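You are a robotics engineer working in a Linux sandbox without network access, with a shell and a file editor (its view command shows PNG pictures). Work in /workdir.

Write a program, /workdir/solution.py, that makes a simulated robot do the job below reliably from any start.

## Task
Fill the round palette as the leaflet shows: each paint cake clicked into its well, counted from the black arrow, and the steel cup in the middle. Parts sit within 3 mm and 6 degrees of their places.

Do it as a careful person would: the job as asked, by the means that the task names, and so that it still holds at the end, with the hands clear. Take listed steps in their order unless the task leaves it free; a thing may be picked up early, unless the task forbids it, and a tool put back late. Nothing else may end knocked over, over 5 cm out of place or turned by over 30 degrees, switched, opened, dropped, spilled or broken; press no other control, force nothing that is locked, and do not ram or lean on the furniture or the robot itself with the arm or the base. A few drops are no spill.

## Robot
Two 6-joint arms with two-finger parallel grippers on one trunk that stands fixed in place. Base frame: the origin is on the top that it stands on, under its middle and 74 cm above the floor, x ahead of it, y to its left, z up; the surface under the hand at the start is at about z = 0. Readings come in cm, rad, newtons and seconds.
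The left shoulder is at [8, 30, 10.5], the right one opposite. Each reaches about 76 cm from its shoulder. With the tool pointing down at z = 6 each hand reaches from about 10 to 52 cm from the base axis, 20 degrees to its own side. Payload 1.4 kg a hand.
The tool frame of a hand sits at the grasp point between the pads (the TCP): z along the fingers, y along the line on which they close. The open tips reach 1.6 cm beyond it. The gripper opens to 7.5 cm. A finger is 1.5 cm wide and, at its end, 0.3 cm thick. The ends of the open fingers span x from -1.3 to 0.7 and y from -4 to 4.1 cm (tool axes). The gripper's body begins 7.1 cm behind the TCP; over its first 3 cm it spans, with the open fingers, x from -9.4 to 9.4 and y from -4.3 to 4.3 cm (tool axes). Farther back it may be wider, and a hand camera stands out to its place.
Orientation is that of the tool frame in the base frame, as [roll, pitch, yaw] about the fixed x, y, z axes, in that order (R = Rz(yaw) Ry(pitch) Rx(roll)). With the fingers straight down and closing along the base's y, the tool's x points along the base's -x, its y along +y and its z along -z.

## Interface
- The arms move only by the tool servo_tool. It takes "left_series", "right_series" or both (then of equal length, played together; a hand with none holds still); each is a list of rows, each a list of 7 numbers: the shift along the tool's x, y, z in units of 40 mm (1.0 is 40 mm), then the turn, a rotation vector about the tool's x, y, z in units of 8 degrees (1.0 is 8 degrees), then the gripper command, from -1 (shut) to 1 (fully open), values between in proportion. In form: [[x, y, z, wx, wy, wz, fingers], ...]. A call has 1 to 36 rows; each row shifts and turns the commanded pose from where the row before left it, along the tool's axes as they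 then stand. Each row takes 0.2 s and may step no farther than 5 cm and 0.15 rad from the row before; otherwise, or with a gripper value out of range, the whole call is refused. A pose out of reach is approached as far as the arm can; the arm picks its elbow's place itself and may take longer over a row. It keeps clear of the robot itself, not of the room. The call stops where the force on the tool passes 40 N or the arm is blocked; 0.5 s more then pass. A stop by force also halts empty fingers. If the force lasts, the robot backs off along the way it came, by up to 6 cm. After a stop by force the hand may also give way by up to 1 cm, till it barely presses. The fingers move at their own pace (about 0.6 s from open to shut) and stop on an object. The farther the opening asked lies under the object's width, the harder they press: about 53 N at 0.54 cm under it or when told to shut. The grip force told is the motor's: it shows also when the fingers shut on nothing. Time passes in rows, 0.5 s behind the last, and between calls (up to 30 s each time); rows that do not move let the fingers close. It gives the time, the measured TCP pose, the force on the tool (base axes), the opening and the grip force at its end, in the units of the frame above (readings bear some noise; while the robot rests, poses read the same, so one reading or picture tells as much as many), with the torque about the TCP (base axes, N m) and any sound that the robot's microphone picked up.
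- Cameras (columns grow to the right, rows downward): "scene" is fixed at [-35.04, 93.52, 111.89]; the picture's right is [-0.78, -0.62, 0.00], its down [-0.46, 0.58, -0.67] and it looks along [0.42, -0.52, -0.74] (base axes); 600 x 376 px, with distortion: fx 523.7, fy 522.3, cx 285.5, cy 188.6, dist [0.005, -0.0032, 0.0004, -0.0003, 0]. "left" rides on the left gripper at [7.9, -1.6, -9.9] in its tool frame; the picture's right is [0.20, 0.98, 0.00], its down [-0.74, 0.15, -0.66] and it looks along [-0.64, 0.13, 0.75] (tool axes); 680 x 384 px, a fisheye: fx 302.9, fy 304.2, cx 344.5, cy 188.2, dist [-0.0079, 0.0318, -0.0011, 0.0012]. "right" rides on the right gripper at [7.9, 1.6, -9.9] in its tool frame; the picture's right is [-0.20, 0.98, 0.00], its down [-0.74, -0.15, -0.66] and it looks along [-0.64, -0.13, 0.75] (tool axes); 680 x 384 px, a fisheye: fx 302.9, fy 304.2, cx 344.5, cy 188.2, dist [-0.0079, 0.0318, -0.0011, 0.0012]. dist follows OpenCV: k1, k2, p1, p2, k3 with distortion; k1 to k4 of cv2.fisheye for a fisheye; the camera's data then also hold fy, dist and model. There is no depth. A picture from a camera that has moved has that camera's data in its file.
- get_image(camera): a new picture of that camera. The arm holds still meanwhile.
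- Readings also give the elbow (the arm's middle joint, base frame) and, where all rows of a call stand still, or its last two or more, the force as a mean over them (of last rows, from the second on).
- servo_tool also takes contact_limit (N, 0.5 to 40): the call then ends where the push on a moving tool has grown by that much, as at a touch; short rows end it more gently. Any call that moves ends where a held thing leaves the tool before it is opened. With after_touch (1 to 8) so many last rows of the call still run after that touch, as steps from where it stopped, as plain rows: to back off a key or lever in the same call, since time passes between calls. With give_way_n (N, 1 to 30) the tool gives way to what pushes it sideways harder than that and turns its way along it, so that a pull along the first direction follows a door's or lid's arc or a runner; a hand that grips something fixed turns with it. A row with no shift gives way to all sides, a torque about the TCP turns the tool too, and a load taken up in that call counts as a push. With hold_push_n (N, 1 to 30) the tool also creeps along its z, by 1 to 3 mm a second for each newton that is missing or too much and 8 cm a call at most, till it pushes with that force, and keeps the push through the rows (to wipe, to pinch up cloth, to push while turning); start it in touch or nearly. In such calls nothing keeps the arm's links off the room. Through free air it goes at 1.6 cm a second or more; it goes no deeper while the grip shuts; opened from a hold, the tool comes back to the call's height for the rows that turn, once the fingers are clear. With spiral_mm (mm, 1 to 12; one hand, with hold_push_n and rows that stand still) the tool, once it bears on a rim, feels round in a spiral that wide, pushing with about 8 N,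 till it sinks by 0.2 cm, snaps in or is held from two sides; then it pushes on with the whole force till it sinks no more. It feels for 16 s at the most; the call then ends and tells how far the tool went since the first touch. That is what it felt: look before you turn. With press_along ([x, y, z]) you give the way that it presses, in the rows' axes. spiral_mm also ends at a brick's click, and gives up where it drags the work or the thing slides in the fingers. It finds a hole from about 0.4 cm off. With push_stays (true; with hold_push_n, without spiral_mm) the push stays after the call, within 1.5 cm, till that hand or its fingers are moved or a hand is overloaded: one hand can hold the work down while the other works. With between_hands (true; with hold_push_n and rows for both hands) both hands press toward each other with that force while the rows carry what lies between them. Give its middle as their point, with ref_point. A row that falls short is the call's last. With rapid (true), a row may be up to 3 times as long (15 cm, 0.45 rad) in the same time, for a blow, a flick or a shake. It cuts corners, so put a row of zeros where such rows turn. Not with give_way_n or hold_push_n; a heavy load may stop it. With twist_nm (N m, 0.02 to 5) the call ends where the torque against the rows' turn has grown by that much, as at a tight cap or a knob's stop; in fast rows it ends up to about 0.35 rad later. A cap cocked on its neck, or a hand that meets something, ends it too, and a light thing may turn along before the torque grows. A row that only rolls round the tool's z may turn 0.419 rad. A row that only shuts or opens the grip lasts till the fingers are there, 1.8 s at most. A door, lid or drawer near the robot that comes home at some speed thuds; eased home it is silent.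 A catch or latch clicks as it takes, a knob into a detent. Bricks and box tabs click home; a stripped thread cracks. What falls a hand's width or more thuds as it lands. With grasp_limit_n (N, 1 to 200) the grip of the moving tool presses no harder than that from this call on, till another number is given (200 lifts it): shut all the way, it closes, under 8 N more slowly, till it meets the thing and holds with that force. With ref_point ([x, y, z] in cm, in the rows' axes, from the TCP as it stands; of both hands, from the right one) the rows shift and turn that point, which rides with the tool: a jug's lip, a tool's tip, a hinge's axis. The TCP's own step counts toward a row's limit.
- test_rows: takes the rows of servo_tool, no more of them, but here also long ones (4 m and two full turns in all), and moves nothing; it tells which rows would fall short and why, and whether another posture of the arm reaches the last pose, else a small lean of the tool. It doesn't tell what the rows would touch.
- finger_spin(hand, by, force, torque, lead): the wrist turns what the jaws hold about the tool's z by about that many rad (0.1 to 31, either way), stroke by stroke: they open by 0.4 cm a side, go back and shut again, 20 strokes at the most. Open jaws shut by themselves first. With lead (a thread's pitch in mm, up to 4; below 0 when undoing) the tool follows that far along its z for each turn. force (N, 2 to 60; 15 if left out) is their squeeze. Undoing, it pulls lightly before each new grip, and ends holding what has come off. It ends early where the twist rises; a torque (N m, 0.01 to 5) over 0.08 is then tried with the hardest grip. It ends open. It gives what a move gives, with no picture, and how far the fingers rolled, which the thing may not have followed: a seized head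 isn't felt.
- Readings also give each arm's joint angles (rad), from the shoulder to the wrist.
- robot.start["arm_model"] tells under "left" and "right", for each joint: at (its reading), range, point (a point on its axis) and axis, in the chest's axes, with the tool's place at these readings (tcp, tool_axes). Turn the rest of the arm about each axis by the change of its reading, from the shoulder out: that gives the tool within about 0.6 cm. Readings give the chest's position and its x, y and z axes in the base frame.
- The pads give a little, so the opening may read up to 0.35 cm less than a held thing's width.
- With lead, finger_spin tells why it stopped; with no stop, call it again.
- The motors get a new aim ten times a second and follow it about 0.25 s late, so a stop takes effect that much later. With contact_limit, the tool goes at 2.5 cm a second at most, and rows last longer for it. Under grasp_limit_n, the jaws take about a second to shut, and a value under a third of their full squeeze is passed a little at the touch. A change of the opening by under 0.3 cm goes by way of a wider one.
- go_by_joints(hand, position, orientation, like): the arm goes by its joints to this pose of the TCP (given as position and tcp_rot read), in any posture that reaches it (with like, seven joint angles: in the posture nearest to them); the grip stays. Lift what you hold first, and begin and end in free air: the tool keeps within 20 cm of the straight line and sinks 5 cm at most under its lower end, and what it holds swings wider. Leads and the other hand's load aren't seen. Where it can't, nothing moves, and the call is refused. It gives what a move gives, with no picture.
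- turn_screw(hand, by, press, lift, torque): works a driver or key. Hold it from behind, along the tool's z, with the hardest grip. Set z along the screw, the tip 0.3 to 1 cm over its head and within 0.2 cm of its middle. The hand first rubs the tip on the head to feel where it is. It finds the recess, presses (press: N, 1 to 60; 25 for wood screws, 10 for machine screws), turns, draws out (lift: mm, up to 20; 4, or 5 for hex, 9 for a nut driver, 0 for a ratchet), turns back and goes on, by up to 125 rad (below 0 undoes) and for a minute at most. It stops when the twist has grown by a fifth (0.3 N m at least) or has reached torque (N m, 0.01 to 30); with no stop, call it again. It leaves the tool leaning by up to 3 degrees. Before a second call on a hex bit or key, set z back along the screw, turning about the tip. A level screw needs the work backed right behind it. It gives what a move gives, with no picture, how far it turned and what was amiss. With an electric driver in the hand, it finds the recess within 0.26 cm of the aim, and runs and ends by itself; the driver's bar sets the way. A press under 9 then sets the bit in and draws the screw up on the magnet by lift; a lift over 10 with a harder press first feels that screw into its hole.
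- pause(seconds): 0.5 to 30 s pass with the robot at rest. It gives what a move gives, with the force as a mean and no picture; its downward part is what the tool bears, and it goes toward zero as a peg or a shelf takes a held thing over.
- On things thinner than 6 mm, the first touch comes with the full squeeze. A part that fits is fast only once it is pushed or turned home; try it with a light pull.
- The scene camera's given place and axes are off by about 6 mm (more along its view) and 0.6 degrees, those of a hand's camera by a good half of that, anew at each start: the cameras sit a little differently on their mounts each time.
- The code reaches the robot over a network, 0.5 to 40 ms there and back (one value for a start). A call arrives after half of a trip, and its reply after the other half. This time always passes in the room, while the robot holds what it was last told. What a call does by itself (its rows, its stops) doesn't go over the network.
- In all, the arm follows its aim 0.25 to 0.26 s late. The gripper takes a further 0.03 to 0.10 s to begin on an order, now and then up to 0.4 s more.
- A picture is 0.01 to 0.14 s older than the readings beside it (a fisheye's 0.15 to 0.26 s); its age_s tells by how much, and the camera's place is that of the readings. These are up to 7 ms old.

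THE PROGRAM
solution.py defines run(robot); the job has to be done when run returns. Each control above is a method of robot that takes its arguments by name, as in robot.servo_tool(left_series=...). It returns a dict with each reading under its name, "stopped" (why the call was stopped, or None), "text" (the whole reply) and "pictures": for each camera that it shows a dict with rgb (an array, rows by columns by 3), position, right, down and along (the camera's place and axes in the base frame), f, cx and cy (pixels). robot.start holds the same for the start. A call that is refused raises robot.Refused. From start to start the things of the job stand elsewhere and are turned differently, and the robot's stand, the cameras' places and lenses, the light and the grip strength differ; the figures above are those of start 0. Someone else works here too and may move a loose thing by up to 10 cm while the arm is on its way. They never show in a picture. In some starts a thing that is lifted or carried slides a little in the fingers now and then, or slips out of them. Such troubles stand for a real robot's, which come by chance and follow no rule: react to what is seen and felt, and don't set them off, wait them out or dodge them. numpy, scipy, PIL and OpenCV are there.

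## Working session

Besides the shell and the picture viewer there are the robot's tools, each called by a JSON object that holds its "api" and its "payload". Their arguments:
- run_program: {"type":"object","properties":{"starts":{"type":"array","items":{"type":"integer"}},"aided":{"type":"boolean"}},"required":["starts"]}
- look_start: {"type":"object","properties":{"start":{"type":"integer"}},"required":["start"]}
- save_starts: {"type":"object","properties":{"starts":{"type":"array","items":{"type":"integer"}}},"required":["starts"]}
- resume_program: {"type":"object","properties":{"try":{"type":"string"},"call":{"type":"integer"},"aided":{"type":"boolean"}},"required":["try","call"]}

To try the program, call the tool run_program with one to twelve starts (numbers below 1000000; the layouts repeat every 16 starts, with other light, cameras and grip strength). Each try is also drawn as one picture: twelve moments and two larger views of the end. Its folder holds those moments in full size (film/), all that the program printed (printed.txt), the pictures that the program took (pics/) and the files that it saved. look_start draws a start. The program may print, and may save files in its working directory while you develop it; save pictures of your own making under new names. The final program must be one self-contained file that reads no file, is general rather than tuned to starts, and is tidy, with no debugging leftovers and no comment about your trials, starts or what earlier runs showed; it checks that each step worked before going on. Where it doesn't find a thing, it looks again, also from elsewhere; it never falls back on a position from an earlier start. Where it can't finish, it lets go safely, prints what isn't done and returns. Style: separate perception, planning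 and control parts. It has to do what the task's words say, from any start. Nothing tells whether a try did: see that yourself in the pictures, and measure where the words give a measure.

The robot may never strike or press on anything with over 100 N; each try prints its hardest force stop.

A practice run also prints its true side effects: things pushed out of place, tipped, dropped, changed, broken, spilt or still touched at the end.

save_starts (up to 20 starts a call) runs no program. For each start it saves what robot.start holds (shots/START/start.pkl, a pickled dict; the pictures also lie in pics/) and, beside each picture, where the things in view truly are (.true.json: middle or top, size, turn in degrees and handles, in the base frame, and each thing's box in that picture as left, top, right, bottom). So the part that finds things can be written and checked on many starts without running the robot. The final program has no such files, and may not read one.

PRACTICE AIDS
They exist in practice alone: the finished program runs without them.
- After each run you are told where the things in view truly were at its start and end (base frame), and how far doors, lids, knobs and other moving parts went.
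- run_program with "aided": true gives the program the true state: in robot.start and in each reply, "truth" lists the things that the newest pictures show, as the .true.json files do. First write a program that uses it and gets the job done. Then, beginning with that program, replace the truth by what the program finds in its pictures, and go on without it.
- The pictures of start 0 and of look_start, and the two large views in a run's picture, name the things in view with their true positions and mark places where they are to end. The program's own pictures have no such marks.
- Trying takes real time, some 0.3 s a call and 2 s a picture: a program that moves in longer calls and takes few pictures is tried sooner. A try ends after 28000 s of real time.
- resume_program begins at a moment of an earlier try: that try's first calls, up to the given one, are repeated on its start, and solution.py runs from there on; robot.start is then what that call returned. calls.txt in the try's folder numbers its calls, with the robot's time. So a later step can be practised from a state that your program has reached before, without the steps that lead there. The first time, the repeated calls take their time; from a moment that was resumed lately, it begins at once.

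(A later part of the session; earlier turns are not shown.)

```bash
cd /workdir && cat src/d_sheet.py src/e_cal.py src/f_scene.py src/g_plan.py
```

```text
# ======================================================================
# Perception: the leaflet on its stand
# ======================================================================


def leaflet_scores(views, places):
    """For places (x, y, yaw of the lower edge's middle): how well paper lies inside the sheet's border, and table outside."""
    slope = rot_y(LEAFLET_LEAN) @ UP
    left, right = np.array([[0, 0.5, 0], [0, -0.5, 0]]) * LEAFLET_WIDTH
    border = np.vstack([line_contour(1.25 * left, 1.25 * right, 22, slope)]
                       + [line_contour(end, end + 12 * slope, 6, -unit(end)) for end in (left, right)])
    points = border[:, 0] + np.array([0.3, 1.2, -0.4, -1.5])[:, None, None] * border[:, 2]
    points = np.array([transform(make_pose([x, y, 0], rot_z(yaw)), points) for x, y, yaw in places])
    scores = 0
    for view in views:
        rgb = view.colours(points)
        table, paper = is_table(rgb), (greenness(rgb) < 0.06) & (rgb[..., 0] > 135)
        scores += (paper[:, :2] & table[:, 2:]).sum((1, 2)) - (table[:, :2].sum((1, 2)) + paper[:, 2:].sum((1, 2))) / 4
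    return scores


def find_leaflet(views, place, reach):
    """The leaflet's place, searched for within reach (x, y, yaw) of a guess, and its score."""
    for step in (np.array([1.5, 3, 0.08]), np.array([0.4, 0.6, 0.02])):
        counts = np.ceil(reach / step).astype(int)
        shifts = step * np.array(list(itertools.product(*(range(-n, n + 1) for n in counts))))
        scores = leaflet_scores(views, place + shifts) - 0.2 * np.abs(shifts).sum(1)
        place, reach = place + shifts[scores.argmax()], step
    return place, scores.max()


def leaflet_gaps(place, points):
    """Distances of points from the leaflet with its stand; zero inside it."""
    x, y, z = transform(invert(make_pose([*place[:2], 0], rot_z(place[2]))), points).T
    outside = [z * np.sin(LEAFLET_LEAN) - x * np.cos(LEAFLET_LEAN), x - LEAFLET_DEPTH, abs(y) - LEAFLET_WIDTH / 2, z - LEAFLET_HEIGHT]
    return np.linalg.norm(np.maximum(outside, 0), axis=0)


# ======================================================================
# Perception: where the hands and cameras truly are
# ======================================================================


class Calibration:
    """A Kalman filter over the joints' offsets, the scene camera's error and the palette's place.

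    Every picture of the palette tells its pose relative to a camera, and so ties these together.
    """

    SLICES = {"left": slice(0, 6), "right": slice(6, 12), "scene": slice(12, 18), "palette": slice(18, 21)}
    WRIST_SAG = 0.02

    def __init__(self, scene_pose, mounts):
        self.scene_pose, self.mounts = scene_pose, mounts
        self.state = np.zeros(21)
        self.cover = np.diag(np.square([0.025, 0.015, 0.015, 0.03, 0.03, 0.035] * 2 + [0.8] * 3 + [0.011] * 3 + [50, 50, 3]))

    def joint_errors(self, side, joints, state):
        return state[self.SLICES[side]] + np.eye(6)[3] * self.WRIST_SAG * np.sin(joints[1:4].sum())

    def true_tool(self, side, reading, state=None):
        joints = joints_for(side, reading)
        return arm_chain(side, joints + self.joint_errors(side, joints, self.state if state is None else state))[0]

    def reading_for(self, side, tool):
        joints = joints_for(side, tool)
        return arm_chain(side, joints - self.joint_errors(side, joints, self.state))[0]

    def camera(self, name, reading, state=None):
        state = self.state if state is None else state
        if name == "scene":
            return displaced(self.scene_pose, state[self.SLICES["scene"]])
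        return self.true_tool(name, reading, state) @ self.mounts[name]

    def palette(self, state=None):
        x, y, yaw = (self.state if state is None else state)[self.SLICES["palette"]]
        return make_pose([x, y, 0], rot_z(yaw))

    def relocate_palette(self, pose):
        part = self.SLICES["palette"]
        self.state[part] = pose[0, 3], pose[1, 3], yaw_of(pose)
        self.cover[part, :] = self.cover[:, part] = 0
        self.cover[part, part] = np.diag(np.square([10, 10, 0.5]))

    def update(self, name, reading, relative):
        """Take in the palette's pose relative to a camera, unless it is too far from what was expected."""
        self.cover[self.SLICES["palette"], self.SLICES["palette"]] += np.diag(np.square([0.05, 0.05, 0.003]))
        noise = np.diag(np.square([0.25, 0.25, 0.6, 0.03, 0.03, 0.015] if name == "scene" else [0.22] * 3 + [0.007] * 3))

        def miss(state):
            return difference(self.camera(name, reading, state) @ relative, self.palette(state))

        state = self.state
        for _ in range(2):
            now = miss(state)
            slope = np.column_stack([(miss(state + 1e-4 * axis) - now) / 1e-4 for axis in np.eye(len(state))])
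            surprise = now + slope @ (self.state - state)
            weight = np.linalg.inv(slope @ self.cover @ slope.T + noise)
            gain = self.cover @ slope.T @ weight
            state = self.state - gain @ surprise
        if surprise @ weight @ surprise > 36:
            return False
        self.state, self.cover = state, self.cover - gain @ slope @ self.cover
        return True


# ======================================================================
# Perception: what is known of the table
# ======================================================================

TABLE = np.array([[-10.0, -76.0], [70.0, 76.0]])  # the stretch that the arms can reach


@dataclass
class Shot:
    """A picture, with each hand's pose and opening as they were read."""
    camera: str
    picture: dict
    readings: dict
    openings: dict


@dataclass
class Load:
    """A part in a hand."""
    name: str
    side: str
    pose: np.ndarray  # in the tool's frame
    tries_left: int  # to put it into its well, before it has to be set down for a new grip


def calibration_from(shots):
    """The calibration to begin with, from one shot of each camera."""
    mounts = {}
    for side in MIRROR:
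        shot = shots[side]
        given = invert(shot.readings[side]) @ given_camera_pose(shot.picture)
        fit = find_camera_mount(shot.picture, given, shot.openings[side])
        mounts[side] = fit.pose if fit.support > 0.3 else given
    return Calibration(given_camera_pose(shots["scene"].picture), mounts)


class Scene:
    def __init__(self, calibration):
        self.calibration = calibration
        self.palette_found = self.arrow_found = False
        self.leaflet = None
        self.sightings = {name: [] for name in PARTS}
        self.seated = set()  # the parts that were seen to lie in their wells
        self.bare_spots = np.zeros((0, 3))

    @property
    def palette(self):
        return self.calibration.palette()

    def seat(self, name):
        return transform(self.palette, seat_of(name))

    def place(self, name):
        """Where a part most likely is, or None if it has not been seen."""
        if name in self.seated:
            return self.seat(name)
        if not self.sightings[name]:
            return None
        places = np.array([sighting.place for sighting in self.sightings[name]])
        scores, distances = np.array([(sighting.score, sighting.distance) for sighting in self.sightings[name]]).T
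        votes = (cdist(places, places) < 4) * scores ** 4
        return np.average(places, 0, votes[votes.sum(1).argmax()] / distances ** 2)

    def forget(self, name, place, radius):
        self.sightings[name] = [s for s in self.sightings[name] if flat_distance(s.place, place) > radius]

    def remember(self, name, place):
        self.sightings[name] = [Sighting(1.0, place, 1.0)]

    def leaflet_gap(self, points, radii=0.0):
        return np.inf if self.leaflet is None else (leaflet_gaps(self.leaflet, points) - radii).min()

    def on_palette(self, place):
        return flat_distance(place, self.palette[:3, 3]) < PLATE_RADIUS

    def is_at_seat(self, name, pose):
        return flat_distance(pose[:3, 3], self.seat(name)) < 1

    def view(self, shot, load=None):
        """The shot's view by the present calibration, with the gripper and its load hidden."""
        view = View(shot.picture, self.calibration.camera(shot.camera, shot.readings.get(shot.camera)))
        if shot.camera in MIRROR:
            solids = gripper_solids(shot.openings[shot.camera])
            solids += [cylinder(load.pose, radius_of(load.name), height_of(load.name))] if load else []
            view.hide(view.silhouette([transform(self.tool(shot, shot.camera), solid) for solid in solids], 2))
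        return view

    def tool(self, shot, side):
        return self.calibration.true_tool(side, shot.readings[side])

    def in_sight(self, shot, eye, point):
        """Whether neither the robot nor the leaflet stands between a camera and a point."""
        robot = [MAST]
        for side in MIRROR:
            links, hand = arm_spheres(side, self.tool(shot, side), shot.openings[side])
            robot += [links] if side == shot.camera else [links, hand]
        ray = spheres_between([*point, -0.5], [*eye, 0.5], 80)
        return gaps(ray, np.vstack(robot)).min() > 0 and self.leaflet_gap(ray[:, :3]) > 0.3

    def see_palette(self, shot, load=None):
        """Learn from the palette in a shot. Gives its pose as this very picture shows it, or None."""
        view, reading = self.view(shot, load), shot.readings.get(shot.camera)
        stretch = self.palette[:2, 3] + [[-15], [15]] if self.palette_found else TABLE
        fit, arrow_shows = find_palette(view, self.palette, stretch, self.seated)
        if fit.matched < 30 + fit.seen * (0.24 if shot.camera == "scene" else 0.36):
            return None
        relative = invert(view.pose) @ fit.pose
        if not (self.palette_found and self.calibration.update(shot.camera, reading, relative)):
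            self.calibration.relocate_palette(fit.pose)
            self.calibration.update(shot.camera, reading, relative)
            self.palette_found, self.arrow_found = True, False
        self.arrow_found |= arrow_shows
        return self.calibration.camera(shot.camera, reading) @ relative

    def see_parts(self, shot, view, stretch, cell):
        """Sightings of the loose parts, without those that something else accounts for."""
        found = find_parts(view, [name for name in PARTS if name not in self.seated], *stretch, BOARD_FLOOR / 2, cell)
        taken = [(self.seat(name), radius_of(name) + 1) for name in self.seated]
        dark = [(transform(self.palette, ARROW.mean(0)), 2.5)] + [(s.place, 4) for s in found.get(CUP, []) if s.score > 0.65]
        return {name: [s for s in sightings
                       if all(flat_distance(s.place, place) > radius for place, radius in taken + dark * (name == "black"))
                       and self.leaflet_gap([s.place]) > radius_of(name) - 1
                       and self.in_sight(shot, view.eye, s.place + height_of(name) * UP)]
                for name, sightings in found.items()}

    def take_stock(self, shots):
        """Find the leaflet, the loose parts and the bare spots of the table afresh."""
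        views = [self.view(shot) for shot in shots]
        near_views = [view for view in views if view.fisheye]
        place, score = find_leaflet(near_views, np.array([50.0, 0, 0]), np.array([14, 42, 0.32]))
        self.leaflet = place if score > 30 else self.leaflet
        self.sightings = {name: [] for name in PARTS}
        for shot, view in zip(shots, views):
            for name, sightings in self.see_parts(shot, view, TABLE, 0.35).items():
                self.sightings[name] += [s for s in sightings if s.score > 0.3]
        grid = table_grid(*TABLE, 0, 1.0)
        bare = np.any([is_table(view.colours(grid)) for view in near_views], 0)
        self.bare_spots = grid[::2, ::2][cv2.distanceTransform(np.uint8(bare), cv2.DIST_L2, 5)[::2, ::2] > 4.5]

    def see_leaflet(self, view):
        """Follow the leaflet if a view shows clearly that it has been moved."""
        if self.leaflet is not None:
            place, score = find_leaflet([view], self.leaflet, np.array([10, 9, 0.16]))
            if score > max(leaflet_scores([view], [self.leaflet])[0], 0) + 25:
                self.leaflet = place

    def see_from_above(self, shot, name, place):
        """Look for a part from above its place, and note its neighbours. Gives its pose or None."""
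        view = self.view(shot)
        self.see_leaflet(view)
        found = self.see_parts(shot, view, place[:2] + [[-14], [14]], 0.25)
        for other, sightings in found.items():
            if sightings and sightings[0].score > 0.75 and not self.on_palette(sightings[0].place):
                self.sightings[other] = sightings[:1]
        for sighting in found[name]:
            fit = fit_part(view, name, make_pose(sighting.place), STANDING, 0.6)
            if sighting.score > 0.3 and shows_part(view, name, fit):
                self.remember(name, fit.pose[:3, 3])
                return fit.pose
        self.forget(name, place, 5)
        return None

    def see_closely(self, shot, name, pose):
        """The pose of a part that lies about where it is expected, or None."""
        view = self.view(shot)
        fit = fit_part(view, name, pose, [0.5, 0.5, 0.3] + [0.005 if is_upright(pose) else 0.1] * 3, 0.6)
        return fit.pose if shows_part(view, name, fit) else None

    def see_load(self, shot, load):
        """Correct where the load sits between the fingers. Tells whether it was seen."""
        view = self.view(shot)
        view.pose = self.calibration.mounts[load.side]
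        for slide in np.arange(0, 0.55 * height_of(load.name), 0.6):
            fit = fit_part(view, load.name, load.pose @ make_pose(-slide * UP), [0.05, 0.03, 0.1 + slide, 0.005, 0.005, 0.005], 0.5)
            if shows_part(view, load.name, fit):
                load.pose = fit.pose
                return True
        return False

    def see_seated(self, shot, name, palette):
        """Whether a part lies in its well."""
        seat = palette @ make_pose(seat_of(name))
        pose = self.see_closely(shot, name, seat)
        return pose is not None and np.linalg.norm(np.cross(pose[:3, 3] - seat[:3, 3], unit(self.view(shot).eye - seat[:3, 3]))) < 0.25


# ======================================================================
# Planning
# ======================================================================

LEANS = (0.15, 0.3, 0.0, 0.45, -0.15, 0.6, -0.3, 0.75, -0.45, -0.6)
TURNS = np.linspace(-1.4, 1.4, 15)  # of the hand, away from the arm's own direction
LIFTS = ((6.5, 0), (6.5, 2.5), (5, 2.5), (3.5, 1.5))  # from the work: up, and toward the middle of the arm's reach
MIDDLE_REACH = 24.0
RELAY_COST = 2.2
STEEPEST_LEAN_AT_SEAT = 0.52  # beyond it the hand's camera sees the wells too flatly

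# Poses as swing (toward the other arm), reach, height and lean.
PARKED = (-1.1, 15, 12, -0.15)
SWEEPS = (((0.6, 22, 17, 0.1), (1.3, 13.5, 12, -0.13), (0.6, 15, 12, -0.15), (0, 26, 19, 0.2), (-0.3, 15, 12, -0.15), PARKED),
          ((-1.6, 16, 14, 0), (-0.7, 28, 15, 0.1), (-0.1, 13, 9, -0.4), (0.35, 28, 15, 0.1), (0.95, 17, 18, 0.3), (1.7, 13, 10, -0.1)))


def arm_pose(side, swing, reach, height, lean, turn=0.0):
    angle = MIRROR[side] * swing
    return make_pose(ARM_BASE[side] + reach * heading(angle) + height * UP, tool_axes(angle + turn, lean))


def overlook(side, point, height, turn):
    """A pose from which that hand's camera has a point and its surroundings in view."""
    reach = np.clip(flat_distance(point, ARM_BASE[side]) - 6, 16, 33)
    return arm_pose(side, MIRROR[side] * bearing(side, point), reach, height, 0.12, turn)


def opening_for(name):
    return min(2 * radius_of(name) + 2.2, FULL_OPENING)


def release_opening(name):
    return 2 * radius_of(name) + 1.3


def upright_in_tool(point, depth, lean):
    """The pose, in a leaning tool's frame, of an upright part whose underside lies that far below a point of the tool."""
    axes = tool_axes(0, lean).T
    return make_pose(point - depth * axes[:, 2], axes)


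def grip_for(name, lean):
    """How a part is held: so high up that the fingertips stay above the rim of its well."""
    tip = np.array([0.1 + 0.4 * np.sin(lean), 0, 1.6])
    return upright_in_tool(tip, (1.8 if name == CUP else 0.92) + 0.5 * abs(np.sin(lean)), lean)


def touch_for(name, lean):
    """How a part is pressed: with the lowest corner of the shut fingers on the middle of its top."""
    return upright_in_tool(np.array([np.clip(0.1 + 4 * lean, -0.45, 0.6), 0, 1.6]), height_of(name), lean)


def lean_of(grip):
    """The lean at which the tool holds a part upright."""
    return float(np.arctan2(-grip[0, 2], -grip[2, 2]))


def glide(side, poses, step):
    """Small steps through the poses, swinging about the arm's base. The first pose is left out."""
    def swing(angle):
        return make_pose(ARM_BASE[side], rot_z(angle))

    path = []
    for start, end in zip(poses, poses[1:]):
        first, last = bearing(side, start[:3, 3]), bearing(side, end[:3, 3])
        start, end = invert(swing(first)) @ start, invert(swing(last)) @ end
        change = difference(end, start)
        way = np.hypot(np.linalg.norm(change[:3]), (last - first) * max(start[0, 3], end[0, 3]))
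        count = int(max(way / step, np.linalg.norm(change[3:] + (last - first) * UP) / 0.125)) + 1
        path += [swing(first + share * (last - first)) @ displaced(start, share * change) for share in np.arange(1, count + 1) / count]
    return path


@dataclass
class Stand:
    """A pose at which a hand does its work, and the pose above it from which it looks, comes and leaves."""
    side: str
    pose: np.ndarray
    hover: np.ndarray
    grip: np.ndarray  # the part's pose in the tool's frame
    cost: float


class Planner:
    """Plans for one part, on the table as it is known now. The arm that is not at work is taken to be parked."""

    def __init__(self, scene, name=None):
        self.scene, self.name = scene, name
        places = {other: scene.place(other) for other in PARTS if other != name}
        self.things = np.array([[*scene.palette[:2, 3], PLATE_TOP, PLATE_RADIUS]]  # upright cylinders: x, y, top, radius
                               + [[*place + height_of(other) * UP, radius_of(other)] for other, place in places.items() if place is not None])
        self.other_arm = {side: np.vstack(arm_spheres(other, arm_pose(other, *PARKED), FULL_OPENING))
                          for side, other in itertools.permutations(MIRROR)}

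    def tightness(self, side, pose, opening, room, grip=None):
        """How near a pose comes to each limit: 0 leaves all the room that is wished for, 1 leaves none."""
        links, hand = arm_spheres(side, pose, opening)
        if grip is not None:
            hand = np.vstack([hand, moved_spheres(pose @ grip, np.c_[radius_of(self.name) * around(6), np.zeros(6)])])
        beside = np.maximum(cdist(hand[:, :2], self.things[:, :2]) - self.things[:, 3], 0)
        above = np.maximum(hand[:, 2:3] - self.things[:, 2], 0)
        margins = [joint_margin(joints_for(side, self.scene.calibration.reading_for(side, pose))) / 0.15,
                   (gaps(hand, np.vstack([links[:12], MAST])).min() + 0.2) / 2.5,
                   gaps(np.vstack([hand, links[12:]]), self.other_arm[side]).min() / 4,
                   min((np.hypot(beside, above) - hand[:, 3:]).min(), (hand[:, 2] - hand[:, 3]).min() + 0.5) / room,
                   (self.scene.leaflet_gap(hand[:, :3], hand[:, 3]) - 0.7) / 2.5]
        return np.maximum(1 - np.array(margins), 0)

    def stand(self, side, pose, grip, opening):
        """The stand for a pose of the tool, or None if the arm cannot get there and away again."""
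        if joint_margin(joints_for(side, pose)) < -0.05:
            return None
        tight = self.tightness(side, pose, opening, 0.8)
        if tight.max() >= 1:
            return None
        inward = np.sign(MIDDLE_REACH - flat_distance(pose[:3, 3], ARM_BASE[side])) * heading(bearing(side, pose[:3, 3]))
        for rank, (up, back) in enumerate(LIFTS):
            hover = shifted(pose, up * UP + back * inward)
            if self.tightness(side, hover, opening, 0.8).max() < max(tight.max(), 0.75):
                return Stand(side, pose, hover, grip, 2.5 * (tight ** 2).sum() + 0.15 * rank ** 2)
        return None

    def stands(self, side, place, grip, opening, most_lean=np.pi):
        """The stands that bring a part, gripped like this, to a place, as upright as the lean allows; the best first."""
        found, lean = [], np.clip(lean_of(grip), -most_lean, most_lean)
        tilt, half = lean_of(grip) - lean, height_of(self.name) / 2
        middle = place + (radius_of(self.name) * abs(np.sin(tilt)) + half * abs(np.cos(tilt))) * UP
        for turn in TURNS:
            axes = tool_axes(bearing(side, place) + turn, lean)
            stand = self.stand(side, make_pose(middle - axes @ transform(grip, half * UP), axes), grip, opening)
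            if stand:
                stand.cost += 0.7 * turn ** 2 + 2 * (lean - LEANS[0]) ** 2
                found.append(stand)
        return sorted(found, key=lambda stand: stand.cost)

    def seat_stands(self, side, grip):
        if lean_of(grip) > STEEPEST_LEAN_AT_SEAT:
            return []
        return self.stands(side, self.scene.seat(self.name), grip, release_opening(self.name))

    def seat_costs(self):
        """For each hand and lean of the grip, the cost of its best stand at the seat."""
        return {(side, lean): min((stand.cost for stand in self.seat_stands(side, grip_for(self.name, lean))), default=np.inf)
                for side, lean in itertools.product(MIRROR, LEANS)}

    def insert_stands(self, side, grip):
        """The stands at the seat, as far as they are better than taking another grip."""
        limit = min(self.seat_costs.values()) + RELAY_COST + 0.5
        return [stand for stand in self.seat_stands(side, grip) if stand.cost < limit]

    def relay_stands(self, side, grip):
        """Stands that set the part down on bare table, where both arms can get at it if that may be."""
        spots = self.scene.bare_spots
        free = (cdist(spots[:, :2], self.things[:, :2]) - self.things[:, 3]).min(1) - radius_of(self.name)
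        reaches = np.array([flat_distance(spots, base) for base in ARM_BASE.values()])
        awkward = np.maximum([5 - free, (reaches.max(0) - 40) / 2, 16 - reaches.min(0), 16 - flat_distance(spots, MAST[0]), spots[:, 0] - 36], 0)
        spots = spots[free > 2.5][awkward.sum(0)[free > 2.5].argsort()]
        for most_lean, spot in itertools.product((0.85, 0.7, 0.55), spots[:150:5]):
            found = self.stands(side, spot, grip, opening_for(self.name), most_lean)
            if found and found[0].cost < 2 + 3 * min(abs(lean_of(grip)), most_lean):
                return found
        return []

    def righting_stands(self, part):
        """The stands for picking up a part that has tumbled; best those from which it can be turned farthest toward upright."""
        found, axis, middle = [], part[:3, 2], transform(part, height_of(self.name) / 2 * UP)
        pinch = np.array([0, 0, 1.6 - 0.35 * radius_of(self.name)])
        for side, lean, turn in itertools.product(MIRROR, LEANS, TURNS):
            axes = tool_axes(bearing(side, middle) + turn, lean)
            askew = axes[:, 1] @ axis
            axes = turn_onto(axes[:, 1], axes[:, 1] - askew * axis) @ axes
            pose = make_pose(middle - axes @ pinch, axes)
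            stand = abs(askew) < 0.3 and self.stand(side, pose, invert(pose) @ part, opening_for(self.name))
            if stand:
                stand.cost += 0.3 * turn ** 2 + 3 * askew ** 2 + lean ** 2 + 4 * max(abs(lean_of(stand.grip) - 0.1) - 0.7, 0)
                found.append(stand)
        return sorted(found, key=lambda stand: stand.cost)

    def pick_stands(self, part):
        """The stands for picking the part up, the best first. Those that need a relay on the way cost more."""
        if not is_upright(part):
            return self.righting_stands(part)
        found, by_relay = [], min(self.seat_costs.values()) + RELAY_COST
        for (side, lean), seat_cost in self.seat_costs.items() if by_relay < np.inf else ():
            for stand in self.stands(side, part[:3, 3], grip_for(self.name, lean), opening_for(self.name)):
                stand.cost += min(seat_cost, by_relay)
                found.append(stand)
        return sorted(found, key=lambda stand: stand.cost)

    def press_stands(self):
        found = [stand for side, lean in itertools.product(MIRROR, LEANS)
                 for stand in self.seat_stands(side, touch_for(self.name, lean))]
        return sorted(found, key=lambda stand: stand.cost)

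    def route(self, side, start, goal, opening, grip=None):
        """The roomiest of a few ways between two poses in free air, or None if all of them meet something."""
        first, last = (arm_pose(side, MIRROR[side] * bearing(side, pose[:3, 3]), MIDDLE_REACH - 3, 12, 0.05) for pose in (start, goal))
        limit = max(1, self.tightness(side, start, opening, 2, grip).max() + 0.1)
        found = []
        for between in ([], [first], [last], [first, last]):
            path = glide(side, [start, *between, goal], 3.5)
            tight = np.array([self.tightness(side, pose, opening, 2, grip) for pose in path])
            if tight.max() < limit:
                found.append(((tight ** 3).sum() + 0.05 * len(path), path))
        return min(found, key=lambda way: way[0])[1] if found else None
```

```bash
cd /workdir && cat src/h_ctrl.py; cat exp/tail.py
```

```text
# ======================================================================
# Control
# ======================================================================

MOST_ROWS = 36
ARM_STIFFNESS = 50.0  # N/cm, at most
ROUNDS = 2
STEPS_PER_PART = 18
SURVEYS_PER_PART = 3
TRIES_PER_GRIP = 3


class Setback(Exception):
    """A step did not work; it may be tried again."""


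class Arms:
    """Moves the hands by their true poses, and keeps what the robot last told."""

    def __init__(self, robot):
        self.robot, self.reply = robot, robot.start
        self.asked_openings = dict.fromkeys(MIRROR, FULL_OPENING)
        self.sounds = []
        self.first_shots = {camera: self.shot(camera, picture) for camera, picture in robot.start["pictures"].items()}
        self.calibration = calibration_from(self.first_shots)

    def reading(self, side):
        return make_pose(self.reply[f"{side}_position"], Rotation.from_euler("xyz", self.reply[f"{side}_tcp_rot"]).as_matrix())

    def tool(self, side):
        return self.calibration.true_tool(side, self.reading(side))

    def opening(self, side):
        return self.reply[f"{side}_grip_width"]

    def shot(self, camera, picture):
        return Shot(camera, picture, {side: self.reading(side) for side in MIRROR}, {side: self.opening(side) for side in MIRROR})

    def shoot(self, camera):
        reply = self.robot.get_image(camera=camera)
        self.listen(reply)
        return self.shot(camera, reply["pictures"][camera])

    def listen(self, reply):
        for line in reply["text"].splitlines():
            if line.startswith("heard"):
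                self.sounds += re.findall(r"snap|pop", line)

    def rows(self, side, path, count):
        """Rows that lead along a path of true poses and then stand still, so many in all."""
        poses = [self.reading(side)] + [self.calibration.reading_for(side, pose) for pose in path]
        rows = np.zeros((count, 7))
        for row, start, end in zip(rows, poses, poses[1:]):
            step = invert(start) @ end
            row[:6] = np.r_[step[:3, 3] / 4, np.degrees(to_rotvec(step[:3, :3])) / 8]
        rows[:, 6] = 2 * self.asked_openings[side] / FULL_OPENING - 1
        return rows.tolist()

    def can_follow(self, side, path):
        path = path[::-1][::len(path) // MOST_ROWS + 1][::-1]
        return "every row is in reach" in self.robot.test_rows(**{f"{side}_series": self.rows(side, path, len(path))})["text"]

    def follow(self, paths, rest=2, **options):
        """Move one hand or both along their paths, then rest for some rows so that a picture is up to date."""
        count = max(map(len, paths.values())) + rest
        series = {f"{side}_series": self.rows(side, path, count) for side, path in paths.items()}
        for first in range(0, count, MOST_ROWS):
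            try:
                self.reply = self.robot.servo_tool(**{key: rows[first:first + MOST_ROWS] for key, rows in series.items()}, **options)
            except self.robot.Refused as refusal:
                raise Setback(f"a move was refused ({refusal})") from refusal
            self.listen(self.reply)
            if self.reply["stopped"]:
                raise Setback(f"a move was stopped ({self.reply['stopped']})")

    def move(self, side, poses, step, rest=2, **options):
        self.follow({side: glide(side, [self.tool(side), *poses], step)}, rest, **options)

    def settle(self, side, goal, point, tolerance, rest=1):
        """Make up for the soft joints, till a point of the tool is where it would be at the goal."""
        for _ in range(4):
            miss = transform(goal, point) - transform(self.tool(side), point)
            if np.linalg.norm(miss / tolerance) < 1:
                break
            self.move(side, [shifted(self.tool(side), 0.8 * miss)], 1.0, rest)

    def set_opening(self, side, opening, rise=0.0):
        self.asked_openings[side] = opening
        self.move(side, [shifted(self.tool(side), rise * UP)], 0.2, rest=3)

    def push_down(self, side, force, seconds):
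        """Push straight down for a while, then ease off most of the force."""
        down = -UP @ self.tool(side)[:3, :3]
        self.follow({side: []}, rest=round(seconds / 0.2), hold_push_n=force, press_along=down.tolist())
        self.move(side, [shifted(self.tool(side), force / ARM_STIFFNESS * UP)], 1.0)


class Job:
    def __init__(self, robot):
        self.arms = Arms(robot)
        self.scene = Scene(self.arms.calibration)
        self.load = None
        self.way_out = None  # the stand at which a hand is down among the things
        self.clicked = set()
        self.surveys = 0

    # Getting about

    def route(self, side, goal, name):
        grip = self.load.pose if self.load and self.load.side == side else None
        opening = self.arms.opening(side) if grip is not None else self.arms.asked_openings[side]
        return Planner(self.scene, name).route(side, self.arms.tool(side), goal, opening, grip)

    def travel(self, side, goal):
        if np.linalg.norm(difference(goal, self.arms.tool(side)) * [1, 1, 1, 10, 10, 10]) > 2.5:
            path = self.route(side, goal, self.load and self.load.name)
            if path is None:
                raise Setback("there is no free way for the arm")
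            self.arms.follow({side: path})

    def park_all_but(self, side):
        for other in MIRROR:
            if other != side:
                self.travel(other, arm_pose(other, *PARKED))

    def go_above(self, name, stands, opening):
        """Go to the hover of the first stand that the robot can take. Gives that stand, or None."""
        for stand in stands[:25]:
            self.park_all_but(stand.side)
            self.arms.asked_openings[stand.side] = opening
            path = self.route(stand.side, stand.hover, name)
            if path and self.arms.can_follow(stand.side, path + [stand.pose]):
                self.arms.follow({stand.side: path})
                return stand
        return None

    def go_down(self, stand, goal, height):
        """Go from a stand's hover to that height above a goal near its pose."""
        self.way_out = stand
        self.arms.move(stand.side, [shifted(goal, 2.5 * UP), shifted(goal, height * UP)], 1.0)

    def go_up(self):
        stand, self.way_out = self.way_out, None
        if stand:
            tool = self.arms.tool(stand.side)
            self.arms.move(stand.side, [shifted(tool, np.clip(stand.hover[2, 3] - tool[2, 3], 0, 2.5) * UP), stand.hover], 1.2)

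    # Looking

    def inspect_palette(self, side, turn):
        self.park_all_but(side)
        self.travel(side, overlook(side, self.scene.palette[:3, 3], 13 - 6 * abs(turn), turn))
        shot = self.arms.shoot(side)
        return shot, self.scene.see_palette(shot, self.load)

    def survey(self):
        """Look over the whole table with all cameras, from other places each time."""
        shots = [self.arms.shoot("scene")] if self.surveys else list(self.arms.first_shots.values())
        if self.surveys:
            self.park_all_but(None)
        sweep = SWEEPS[self.surveys % len(SWEEPS)]
        self.surveys += 1
        self.arms.asked_openings = dict.fromkeys(MIRROR, FULL_OPENING)
        for pose in sweep:
            self.arms.follow({side: glide(side, [self.arms.tool(side), arm_pose(side, *pose)], 3.5) for side in MIRROR})
            shots += [self.arms.shoot(side) for side in MIRROR]
        shots.append(self.arms.shoot("scene"))
        for shot in shots:
            self.scene.see_palette(shot)
        if not self.scene.palette_found:
            raise Setback("the palette was not seen")
        shots += [self.inspect_palette(side, turn)[0] for side in MIRROR for turn in (0, 0.5 * MIRROR[side])]
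        self.scene.take_stock(shots)

    def look_at_seat(self, side, name):
        """The pose of a part's seat as the hand's camera shows it now, or None if the hand had to look from elsewhere."""
        shot = self.arms.shoot(side)
        if self.load:
            self.check_load()
            if not self.scene.see_load(shot, self.load):
                raise Setback("it does not show properly between the fingers")
        palette = self.scene.see_palette(shot, self.load)
        if palette is not None and self.scene.arrow_found:
            return palette @ make_pose(seat_of(name))
        self.go_up()
        self.scene.see_palette(self.arms.shoot("scene"))
        for turn in (0, 0.5, -0.5):
            self.inspect_palette(side, turn)
            if self.scene.arrow_found:
                break
        return None

    # Handling

    def holds(self, side, name):
        return -0.5 < self.arms.opening(side) - 2 * radius_of(name) < 0.2

    def check_load(self):
        if not self.holds(self.load.side, self.load.name):
            raise Setback("it is not between the fingers")

    def approach(self, name):
        """Go above a loose part, and plan anew if it lies off its place. Gives the stand, aimed at the part, and the part's pose."""
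        for tolerance in (0.6, 1.5, 1.5):
            expected = self.scene.pose(name)
            stand = self.go_above(name, Planner(self.scene, name).pick_stands(expected), opening_for(name))
            if stand is None:
                self.scene.forget(name, expected[:3, 3], 4)
                raise Setback("no hand can bring it to its well")
            part = self.scene.see_from_above(self.arms.shoot(stand.side), name, place_of(name, expected))
            if part is None:
                raise Setback("it is not where it was seen")
            stand.pose = carried_along(stand.pose, expected, part)
            if flat_distance(part[:3, 3], expected[:3, 3]) < tolerance and angle_between(part[:3, 2], expected[:3, 2]) < 0.25:
                return stand, part
        raise Setback("it does not stay in its place")

    def pick(self, name):
        stand, part = self.approach(name)
        side = stand.side
        if self.scene.is_at_seat(name, part) and (name in self.clicked or self.shows_seated(side, name)):
            self.scene.seated.add(name)
            return
        self.clicked.discard(name)
        self.go_down(stand, stand.pose, 0.7)
        closer = self.scene.see_closely(self.arms.shoot(side), name, part)
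        if closer is None:
            raise Setback("it is not under the hand")
        goal = carried_along(stand.pose, part, closer)
        self.arms.move(side, [goal], 0.4, rest=1)
        self.arms.settle(side, goal, stand.grip[:3, 3], [0.2, 0.2, 0.12])
        held = invert(self.arms.tool(side)) @ closer
        self.load = Load(name, side, upright_in_tool(held[:3, 3] * [1, 0, 1], 0, lean_of(held)), TRIES_PER_GRIP * is_upright(part))
        self.arms.set_opening(side, 0)
        self.check_load()
        self.go_up()

    def line_up(self, name, stand, height):
        """From a stand's hover, bring the load or the shut fingers that high above their place. Tells whether they are there."""
        side = stand.side

        def aim(seat):
            grip, axes = self.load.pose if self.load else stand.grip, self.arms.tool(side)[:3, :3]
            axes = turn_onto(axes @ grip[:3, 2], seat[:3, 2]) @ axes
            return make_pose(seat[:3, 3] - axes @ grip[:3, 3], axes), grip[:3, 3]

        seat = self.look_at_seat(side, name)
        if seat is None or flat_distance(seat[:3, 3], (stand.pose @ stand.grip)[:3, 3]) > 1.5:
            return False
        self.go_down(stand, aim(seat)[0], height + 0.2)
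        for _ in range(3):
            seat = self.look_at_seat(side, name)
            if seat is None:
                return False
            goal, point = aim(seat)
            miss = flat_distance(transform(self.arms.tool(side), point), seat[:3, 3])
            if miss > 1.2:
                raise Setback("its well is not under the hand")
            goal = shifted(goal, height * UP)
            self.arms.move(side, [goal], 0.5, rest=1)
            self.arms.settle(side, goal, point, [0.07, 0.07, 0.3], rest=2)
            if miss < 0.35:
                return True
        raise Setback("the hand did not come to rest above the well")

    def push_home(self, side, name, force):
        """Push down on a part and listen for its click."""
        self.arms.sounds.clear()
        self.arms.push_down(side, force, 2.0)
        self.note_click(name)

    def note_click(self, name):
        if self.arms.sounds:
            self.clicked = self.clicked | {name} if self.arms.sounds[-1] == "snap" else self.clicked - {name}

    def let_go(self):
        load, self.load = self.load, None
        self.scene.remember(load.name, place_of(load.name, self.arms.tool(load.side) @ load.pose))
        self.arms.set_opening(load.side, release_opening(load.name), rise=0.3)
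        self.go_up()

    def insert(self):
        """Put the load into its well, or down for another grip if this one does not reach the well."""
        name, side = self.load.name, self.load.side
        self.load.tries_left -= 1
        stand = self.go_above(name, Planner(self.scene, name).insert_stands(side, self.load.pose), 0)
        if stand is None:
            self.set_down()
        elif self.line_up(name, stand, ring_of(name)[2] - PLATE_TOP + 0.3):
            self.push_home(side, name, 4 if name == CUP else 12)
            if name not in self.clicked:
                seat = self.look_at_seat(side, name)
                if seat is None or (invert(seat) @ self.arms.tool(side) @ self.load.pose)[2, 3] > 0.4:
                    raise Setback("it did not enter its well")
            self.scene.seated.add(name)
            self.let_go()
            self.note_click(name)
            self.check_seated(side, name)

    def shows_seated(self, side, name):
        """Whether the hand's camera shows a part in its well; None if it does not show the palette."""
        shot = self.arms.shoot(side)
        palette = self.scene.see_palette(shot)
        return None if palette is None else bool(self.scene.see_seated(shot, name, palette))

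    def check_seated(self, side, name):
        if self.shows_seated(side, name) is False:
            self.unseat(name)
            raise Setback("it does not lie in its well")

    def unseat(self, name):
        self.scene.seated.discard(name)
        self.scene.remember(name, self.scene.seat(name))

    def press(self, name):
        """Click a cake that lies loose in its well, with the tips of the shut fingers."""
        stand = self.go_above(name, Planner(self.scene, name).press_stands(), 0)
        if stand is None:
            raise Setback("no hand can press it")
        if self.line_up(name, stand, 0.6):
            for force in (12, 24):
                if name not in self.clicked:
                    self.push_home(stand.side, name, force)
            self.go_up()
            self.arms.set_opening(stand.side, opening_for(name))
            self.check_seated(stand.side, name)
            if name not in self.clicked:
                raise Setback("it did not click")

    def set_down(self):
        name, side = self.load.name, self.load.side
        stand = self.go_above(name, Planner(self.scene, name).relay_stands(side, self.load.pose), 0)
        if stand is None:
            raise Setback("there is no free spot to set it down")
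        self.go_down(stand, stand.pose, 1.0)
        self.arms.push_down(side, 3, 2.0)
        self.let_go()

    def recover(self):
        """After a setback: give up a load that is gone, and get the hand into free air."""
        if self.load and not self.holds(self.load.side, self.load.name):
            load, self.load = self.load, None
            self.scene.remember(load.name, (self.arms.tool(load.side) @ load.pose)[:3, 3] * [1, 1, 0])
            self.arms.set_opening(load.side, release_opening(load.name))
        self.go_up()

    # The whole job

    def is_done(self, name):
        return name in self.scene.seated and (name == CUP or name in self.clicked)

    def fit(self, name):
        """Work on one part, step by step, till it is in its place or there is no point in going on."""
        last_survey = self.surveys + SURVEYS_PER_PART
        for _ in range(STEPS_PER_PART):
            try:
                self.recover()
                if self.is_done(name):
                    break
                if self.load and self.load.tries_left > 0:
                    self.insert()
                elif self.load:
                    self.set_down()
                elif name in self.scene.seated:
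                    self.press(name)
                elif self.scene.place(name) is not None:
                    self.pick(name)
                elif self.surveys < last_survey:
                    self.survey()
            except Setback as setback:
                print(f"{name}: {setback}")
        self.free_hands()

    def free_hands(self):
        for _ in range(3):
            with contextlib.suppress(Setback):
                self.recover()
                if self.load:
                    self.set_down()

    def check_all(self):
        """Look at the palette from several places, till each part that should be there has shown in its well."""
        unseen, looked = set(self.scene.seated), False
        for turn, side in itertools.product((0, 0.6, -0.6), MIRROR):
            if unseen:
                shot, palette = self.inspect_palette(side, turn)
                if palette is not None:
                    unseen, looked = {name for name in unseen if not self.scene.see_seated(shot, name, palette)}, True
        for name in unseen if looked else ():
            print(f"{name}: it does not show in its well")
            self.unseat(name)

    def run(self):
        for _ in range(ROUNDS):
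            for name in PARTS:
                self.fit(name)
            with contextlib.suppress(Setback):
                self.check_all()
            if all(map(self.is_done, PARTS)):
                break
        with contextlib.suppress(Setback):
            self.park_all_but(None)
        missing = [name for name in PARTS if not self.is_done(name)]
        print(f"Not done: {', '.join(missing)}." if missing else "The palette is filled.")


def run(robot):
    Job(robot).run()


# ---- development logging (not part of the final program)
import pickle, traceback
class Rec:
    def __init__(s, robot):
        s.r=robot; s.log=[('start',{},robot.start)]; s.start=robot.start; s.Refused=robot.Refused; s.last=robot.start; s.T={}
        s.out=open('out.txt','w'); s.see(robot.start); s.ev=[]
    def P(s,*a): print(len(s.log)-1,*a,file=s.out,flush=True)
    def see(s,o):
        for x in o.get('truth',[]):
            n=x['name'].replace(' paint cake','').replace('steel water ','')
            if n in s.T and n!=getattr(s,'held',None) and np.linalg.norm(np.subtract(x['centre'],s.T[n]['centre']))>.45: s.P('   MOVED',n,s.T[n]['centre'],x['centre'],s.T[n].get('yaw'),x.get('yaw'),'tilt',x.get('tilt'))
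            s.T[n]=x
    def __getattr__(s,n):
        f=getattr(s.r,n)
        def g(**k):
            out=f(**k); s.log.append((n,k,out)); s.see(out)
            if 'left_position' in out:
                s.last=out; h='left' if 'left_series' in k else 'right'
                extra=[l for l in out['text'].split('\n') if not l.startswith(('left','right','chest','t:','stops so far'))]
                if extra or 'hold_push_n' in k or np.linalg.norm(out[h+'_ft_force'])>14: s.P('   call',h,'t',out['t'],k.get('hold_push_n',''),'F',out[h+'_ft_force'],'w',out[h+'_grip_width'],extra)
            elif n=='test_rows' and 'every row is in reach' not in out['text']: s.P('   test',out['text'][:200])
            return out
        return g
def run(robot):
    np.set_printoptions(precision=2,suppress=True,linewidth=220)
    r=Rec(robot); r.held=None; G=globals(); P=r.P
    def tpal(): T=r.T; return make_pose([*T['round palette']['centre'][:2],0],rot_z(np.radians(T['round palette']['yaw']+90)))
    def tr(n): return ('true',r.T[n]['centre'],'tilt',r.T[n]['tilt']) if n in r.T else ()
    def hook(o,n,after=None,before=None):
        f=o[n] if isinstance(o,dict) else getattr(o,n)
        def g(*a,**k):
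            if before: before(*a)
            out=f(*a,**k)
            if after: after(out,*a)
            return out
        o.__setitem__(n,g) if isinstance(o,dict) else setattr(o,n,g)
    def step(n):
        def b(j,*a):
            nm=a[0] if a and isinstance(a[0],str) else j.load and j.load.name; r.held=j.load and j.load.name
            P('==',n,nm,'t',r.last['t'],*((j.scene.place(nm),*tr(nm)) if n=='pick' else ()))
        hook(Job,n,before=b)
    for n in ('pick','insert','press','set_down','survey','check_all'):
        if hasattr(Job,n): step(n)
    hook(Job,'go_above',lambda s,j,n,st,*a: P('  stand',*((s.side,'lean %.2f turn %.2f cost %.2f'%(lean_of(s.grip),wrap(yaw_of(s.pose)+np.pi-bearing(s.side,s.pose[:3,3])),s.cost),s.hover[:3,3]-s.pose[:3,3],'err',difference(j.arms.tool(s.side),s.hover)[:3]) if s else (None,len(st)))))
    def shows(ok,v,n,f):
        P('  fit',n,f.pose[:3,3],f.pose[:3,2],f.seen,'%.2f'%f.support,ok,*tr(n)); r.ev.append(('fit',len(r.log)-1,n,v.pose,f.pose,f.support,ok))
    hook(G,'shows_part',shows)
    def pal(o,v,*a):
        d=difference(o[0].pose,job.scene.palette); r.ev.append(('pal',len(r.log)-1,None,v.pose,o[0].pose,o[0].support,o[1]))
        if o[0].seen: P('  pal',d[:3],np.degrees(d[3:]),o[0].seen,'%.2f'%o[0].support,o[1])
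    hook(G,'find_palette',pal)
    def seat(s,j,h,n):
        if s is not None and j.load:
            e=(invert(s)@j.arms.tool(h)@j.load.pose)
            P('  rel',e[:3,3],*(('true',transform(invert(tpal()),r.T[n]['centre'])-seat_of(n)-height_of(n)/2*UP,r.T[n]['tilt']) if n in r.T else ()))
    hook(Job,'look_at_seat',seat)
    def stock(o,s,*a):
        P('  leaflet',s.leaflet,'pal',s.palette[:2,3],'%.1f'%np.degrees(yaw_of(s.palette)),'spots',len(s.bare_spots),'cal',np.degrees(s.calibration.state[:12]))
        if r.T:
            L=r.T['colour wheel leaflet']; P('  true   ',(make_pose([*L['centre'][:2],0],rot_z(np.radians(L['yaw']+90)))@make_pose([-9.65,0,0]))[:2,3],np.radians(L['yaw']+90).round(2),tpal()[:2,3],np.degrees(yaw_of(tpal())).round(1))
        P('  parts',*[f"{n}:{None if s.place(n) is None else (s.place(n)-(r.T[n]['centre'] if n in r.T else 0))[:2].round(1)}" for n in PARTS if n not in s.seated])
    hook(Scene,'take_stock',stock)
    hook(Setback,'__init__',before=lambda e,*a: P('!! SETBACK',*a))
    try:
        job=Job(r); job.run(); P('end t',r.last['t'],'clicked',len(job.clicked),'seated',len(job.scene.seated))
    except Exception: P(traceback.format_exc()); raise
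    finally:
        for n,k,o in r.log:
            for p in o.get('pictures',{}).values(): p['rgb']=cv2.imencode('.png',np.asarray(p['rgb']))[1]
        pickle.dump((r.log,r.ev),open('log2.pkl','wb'))
```

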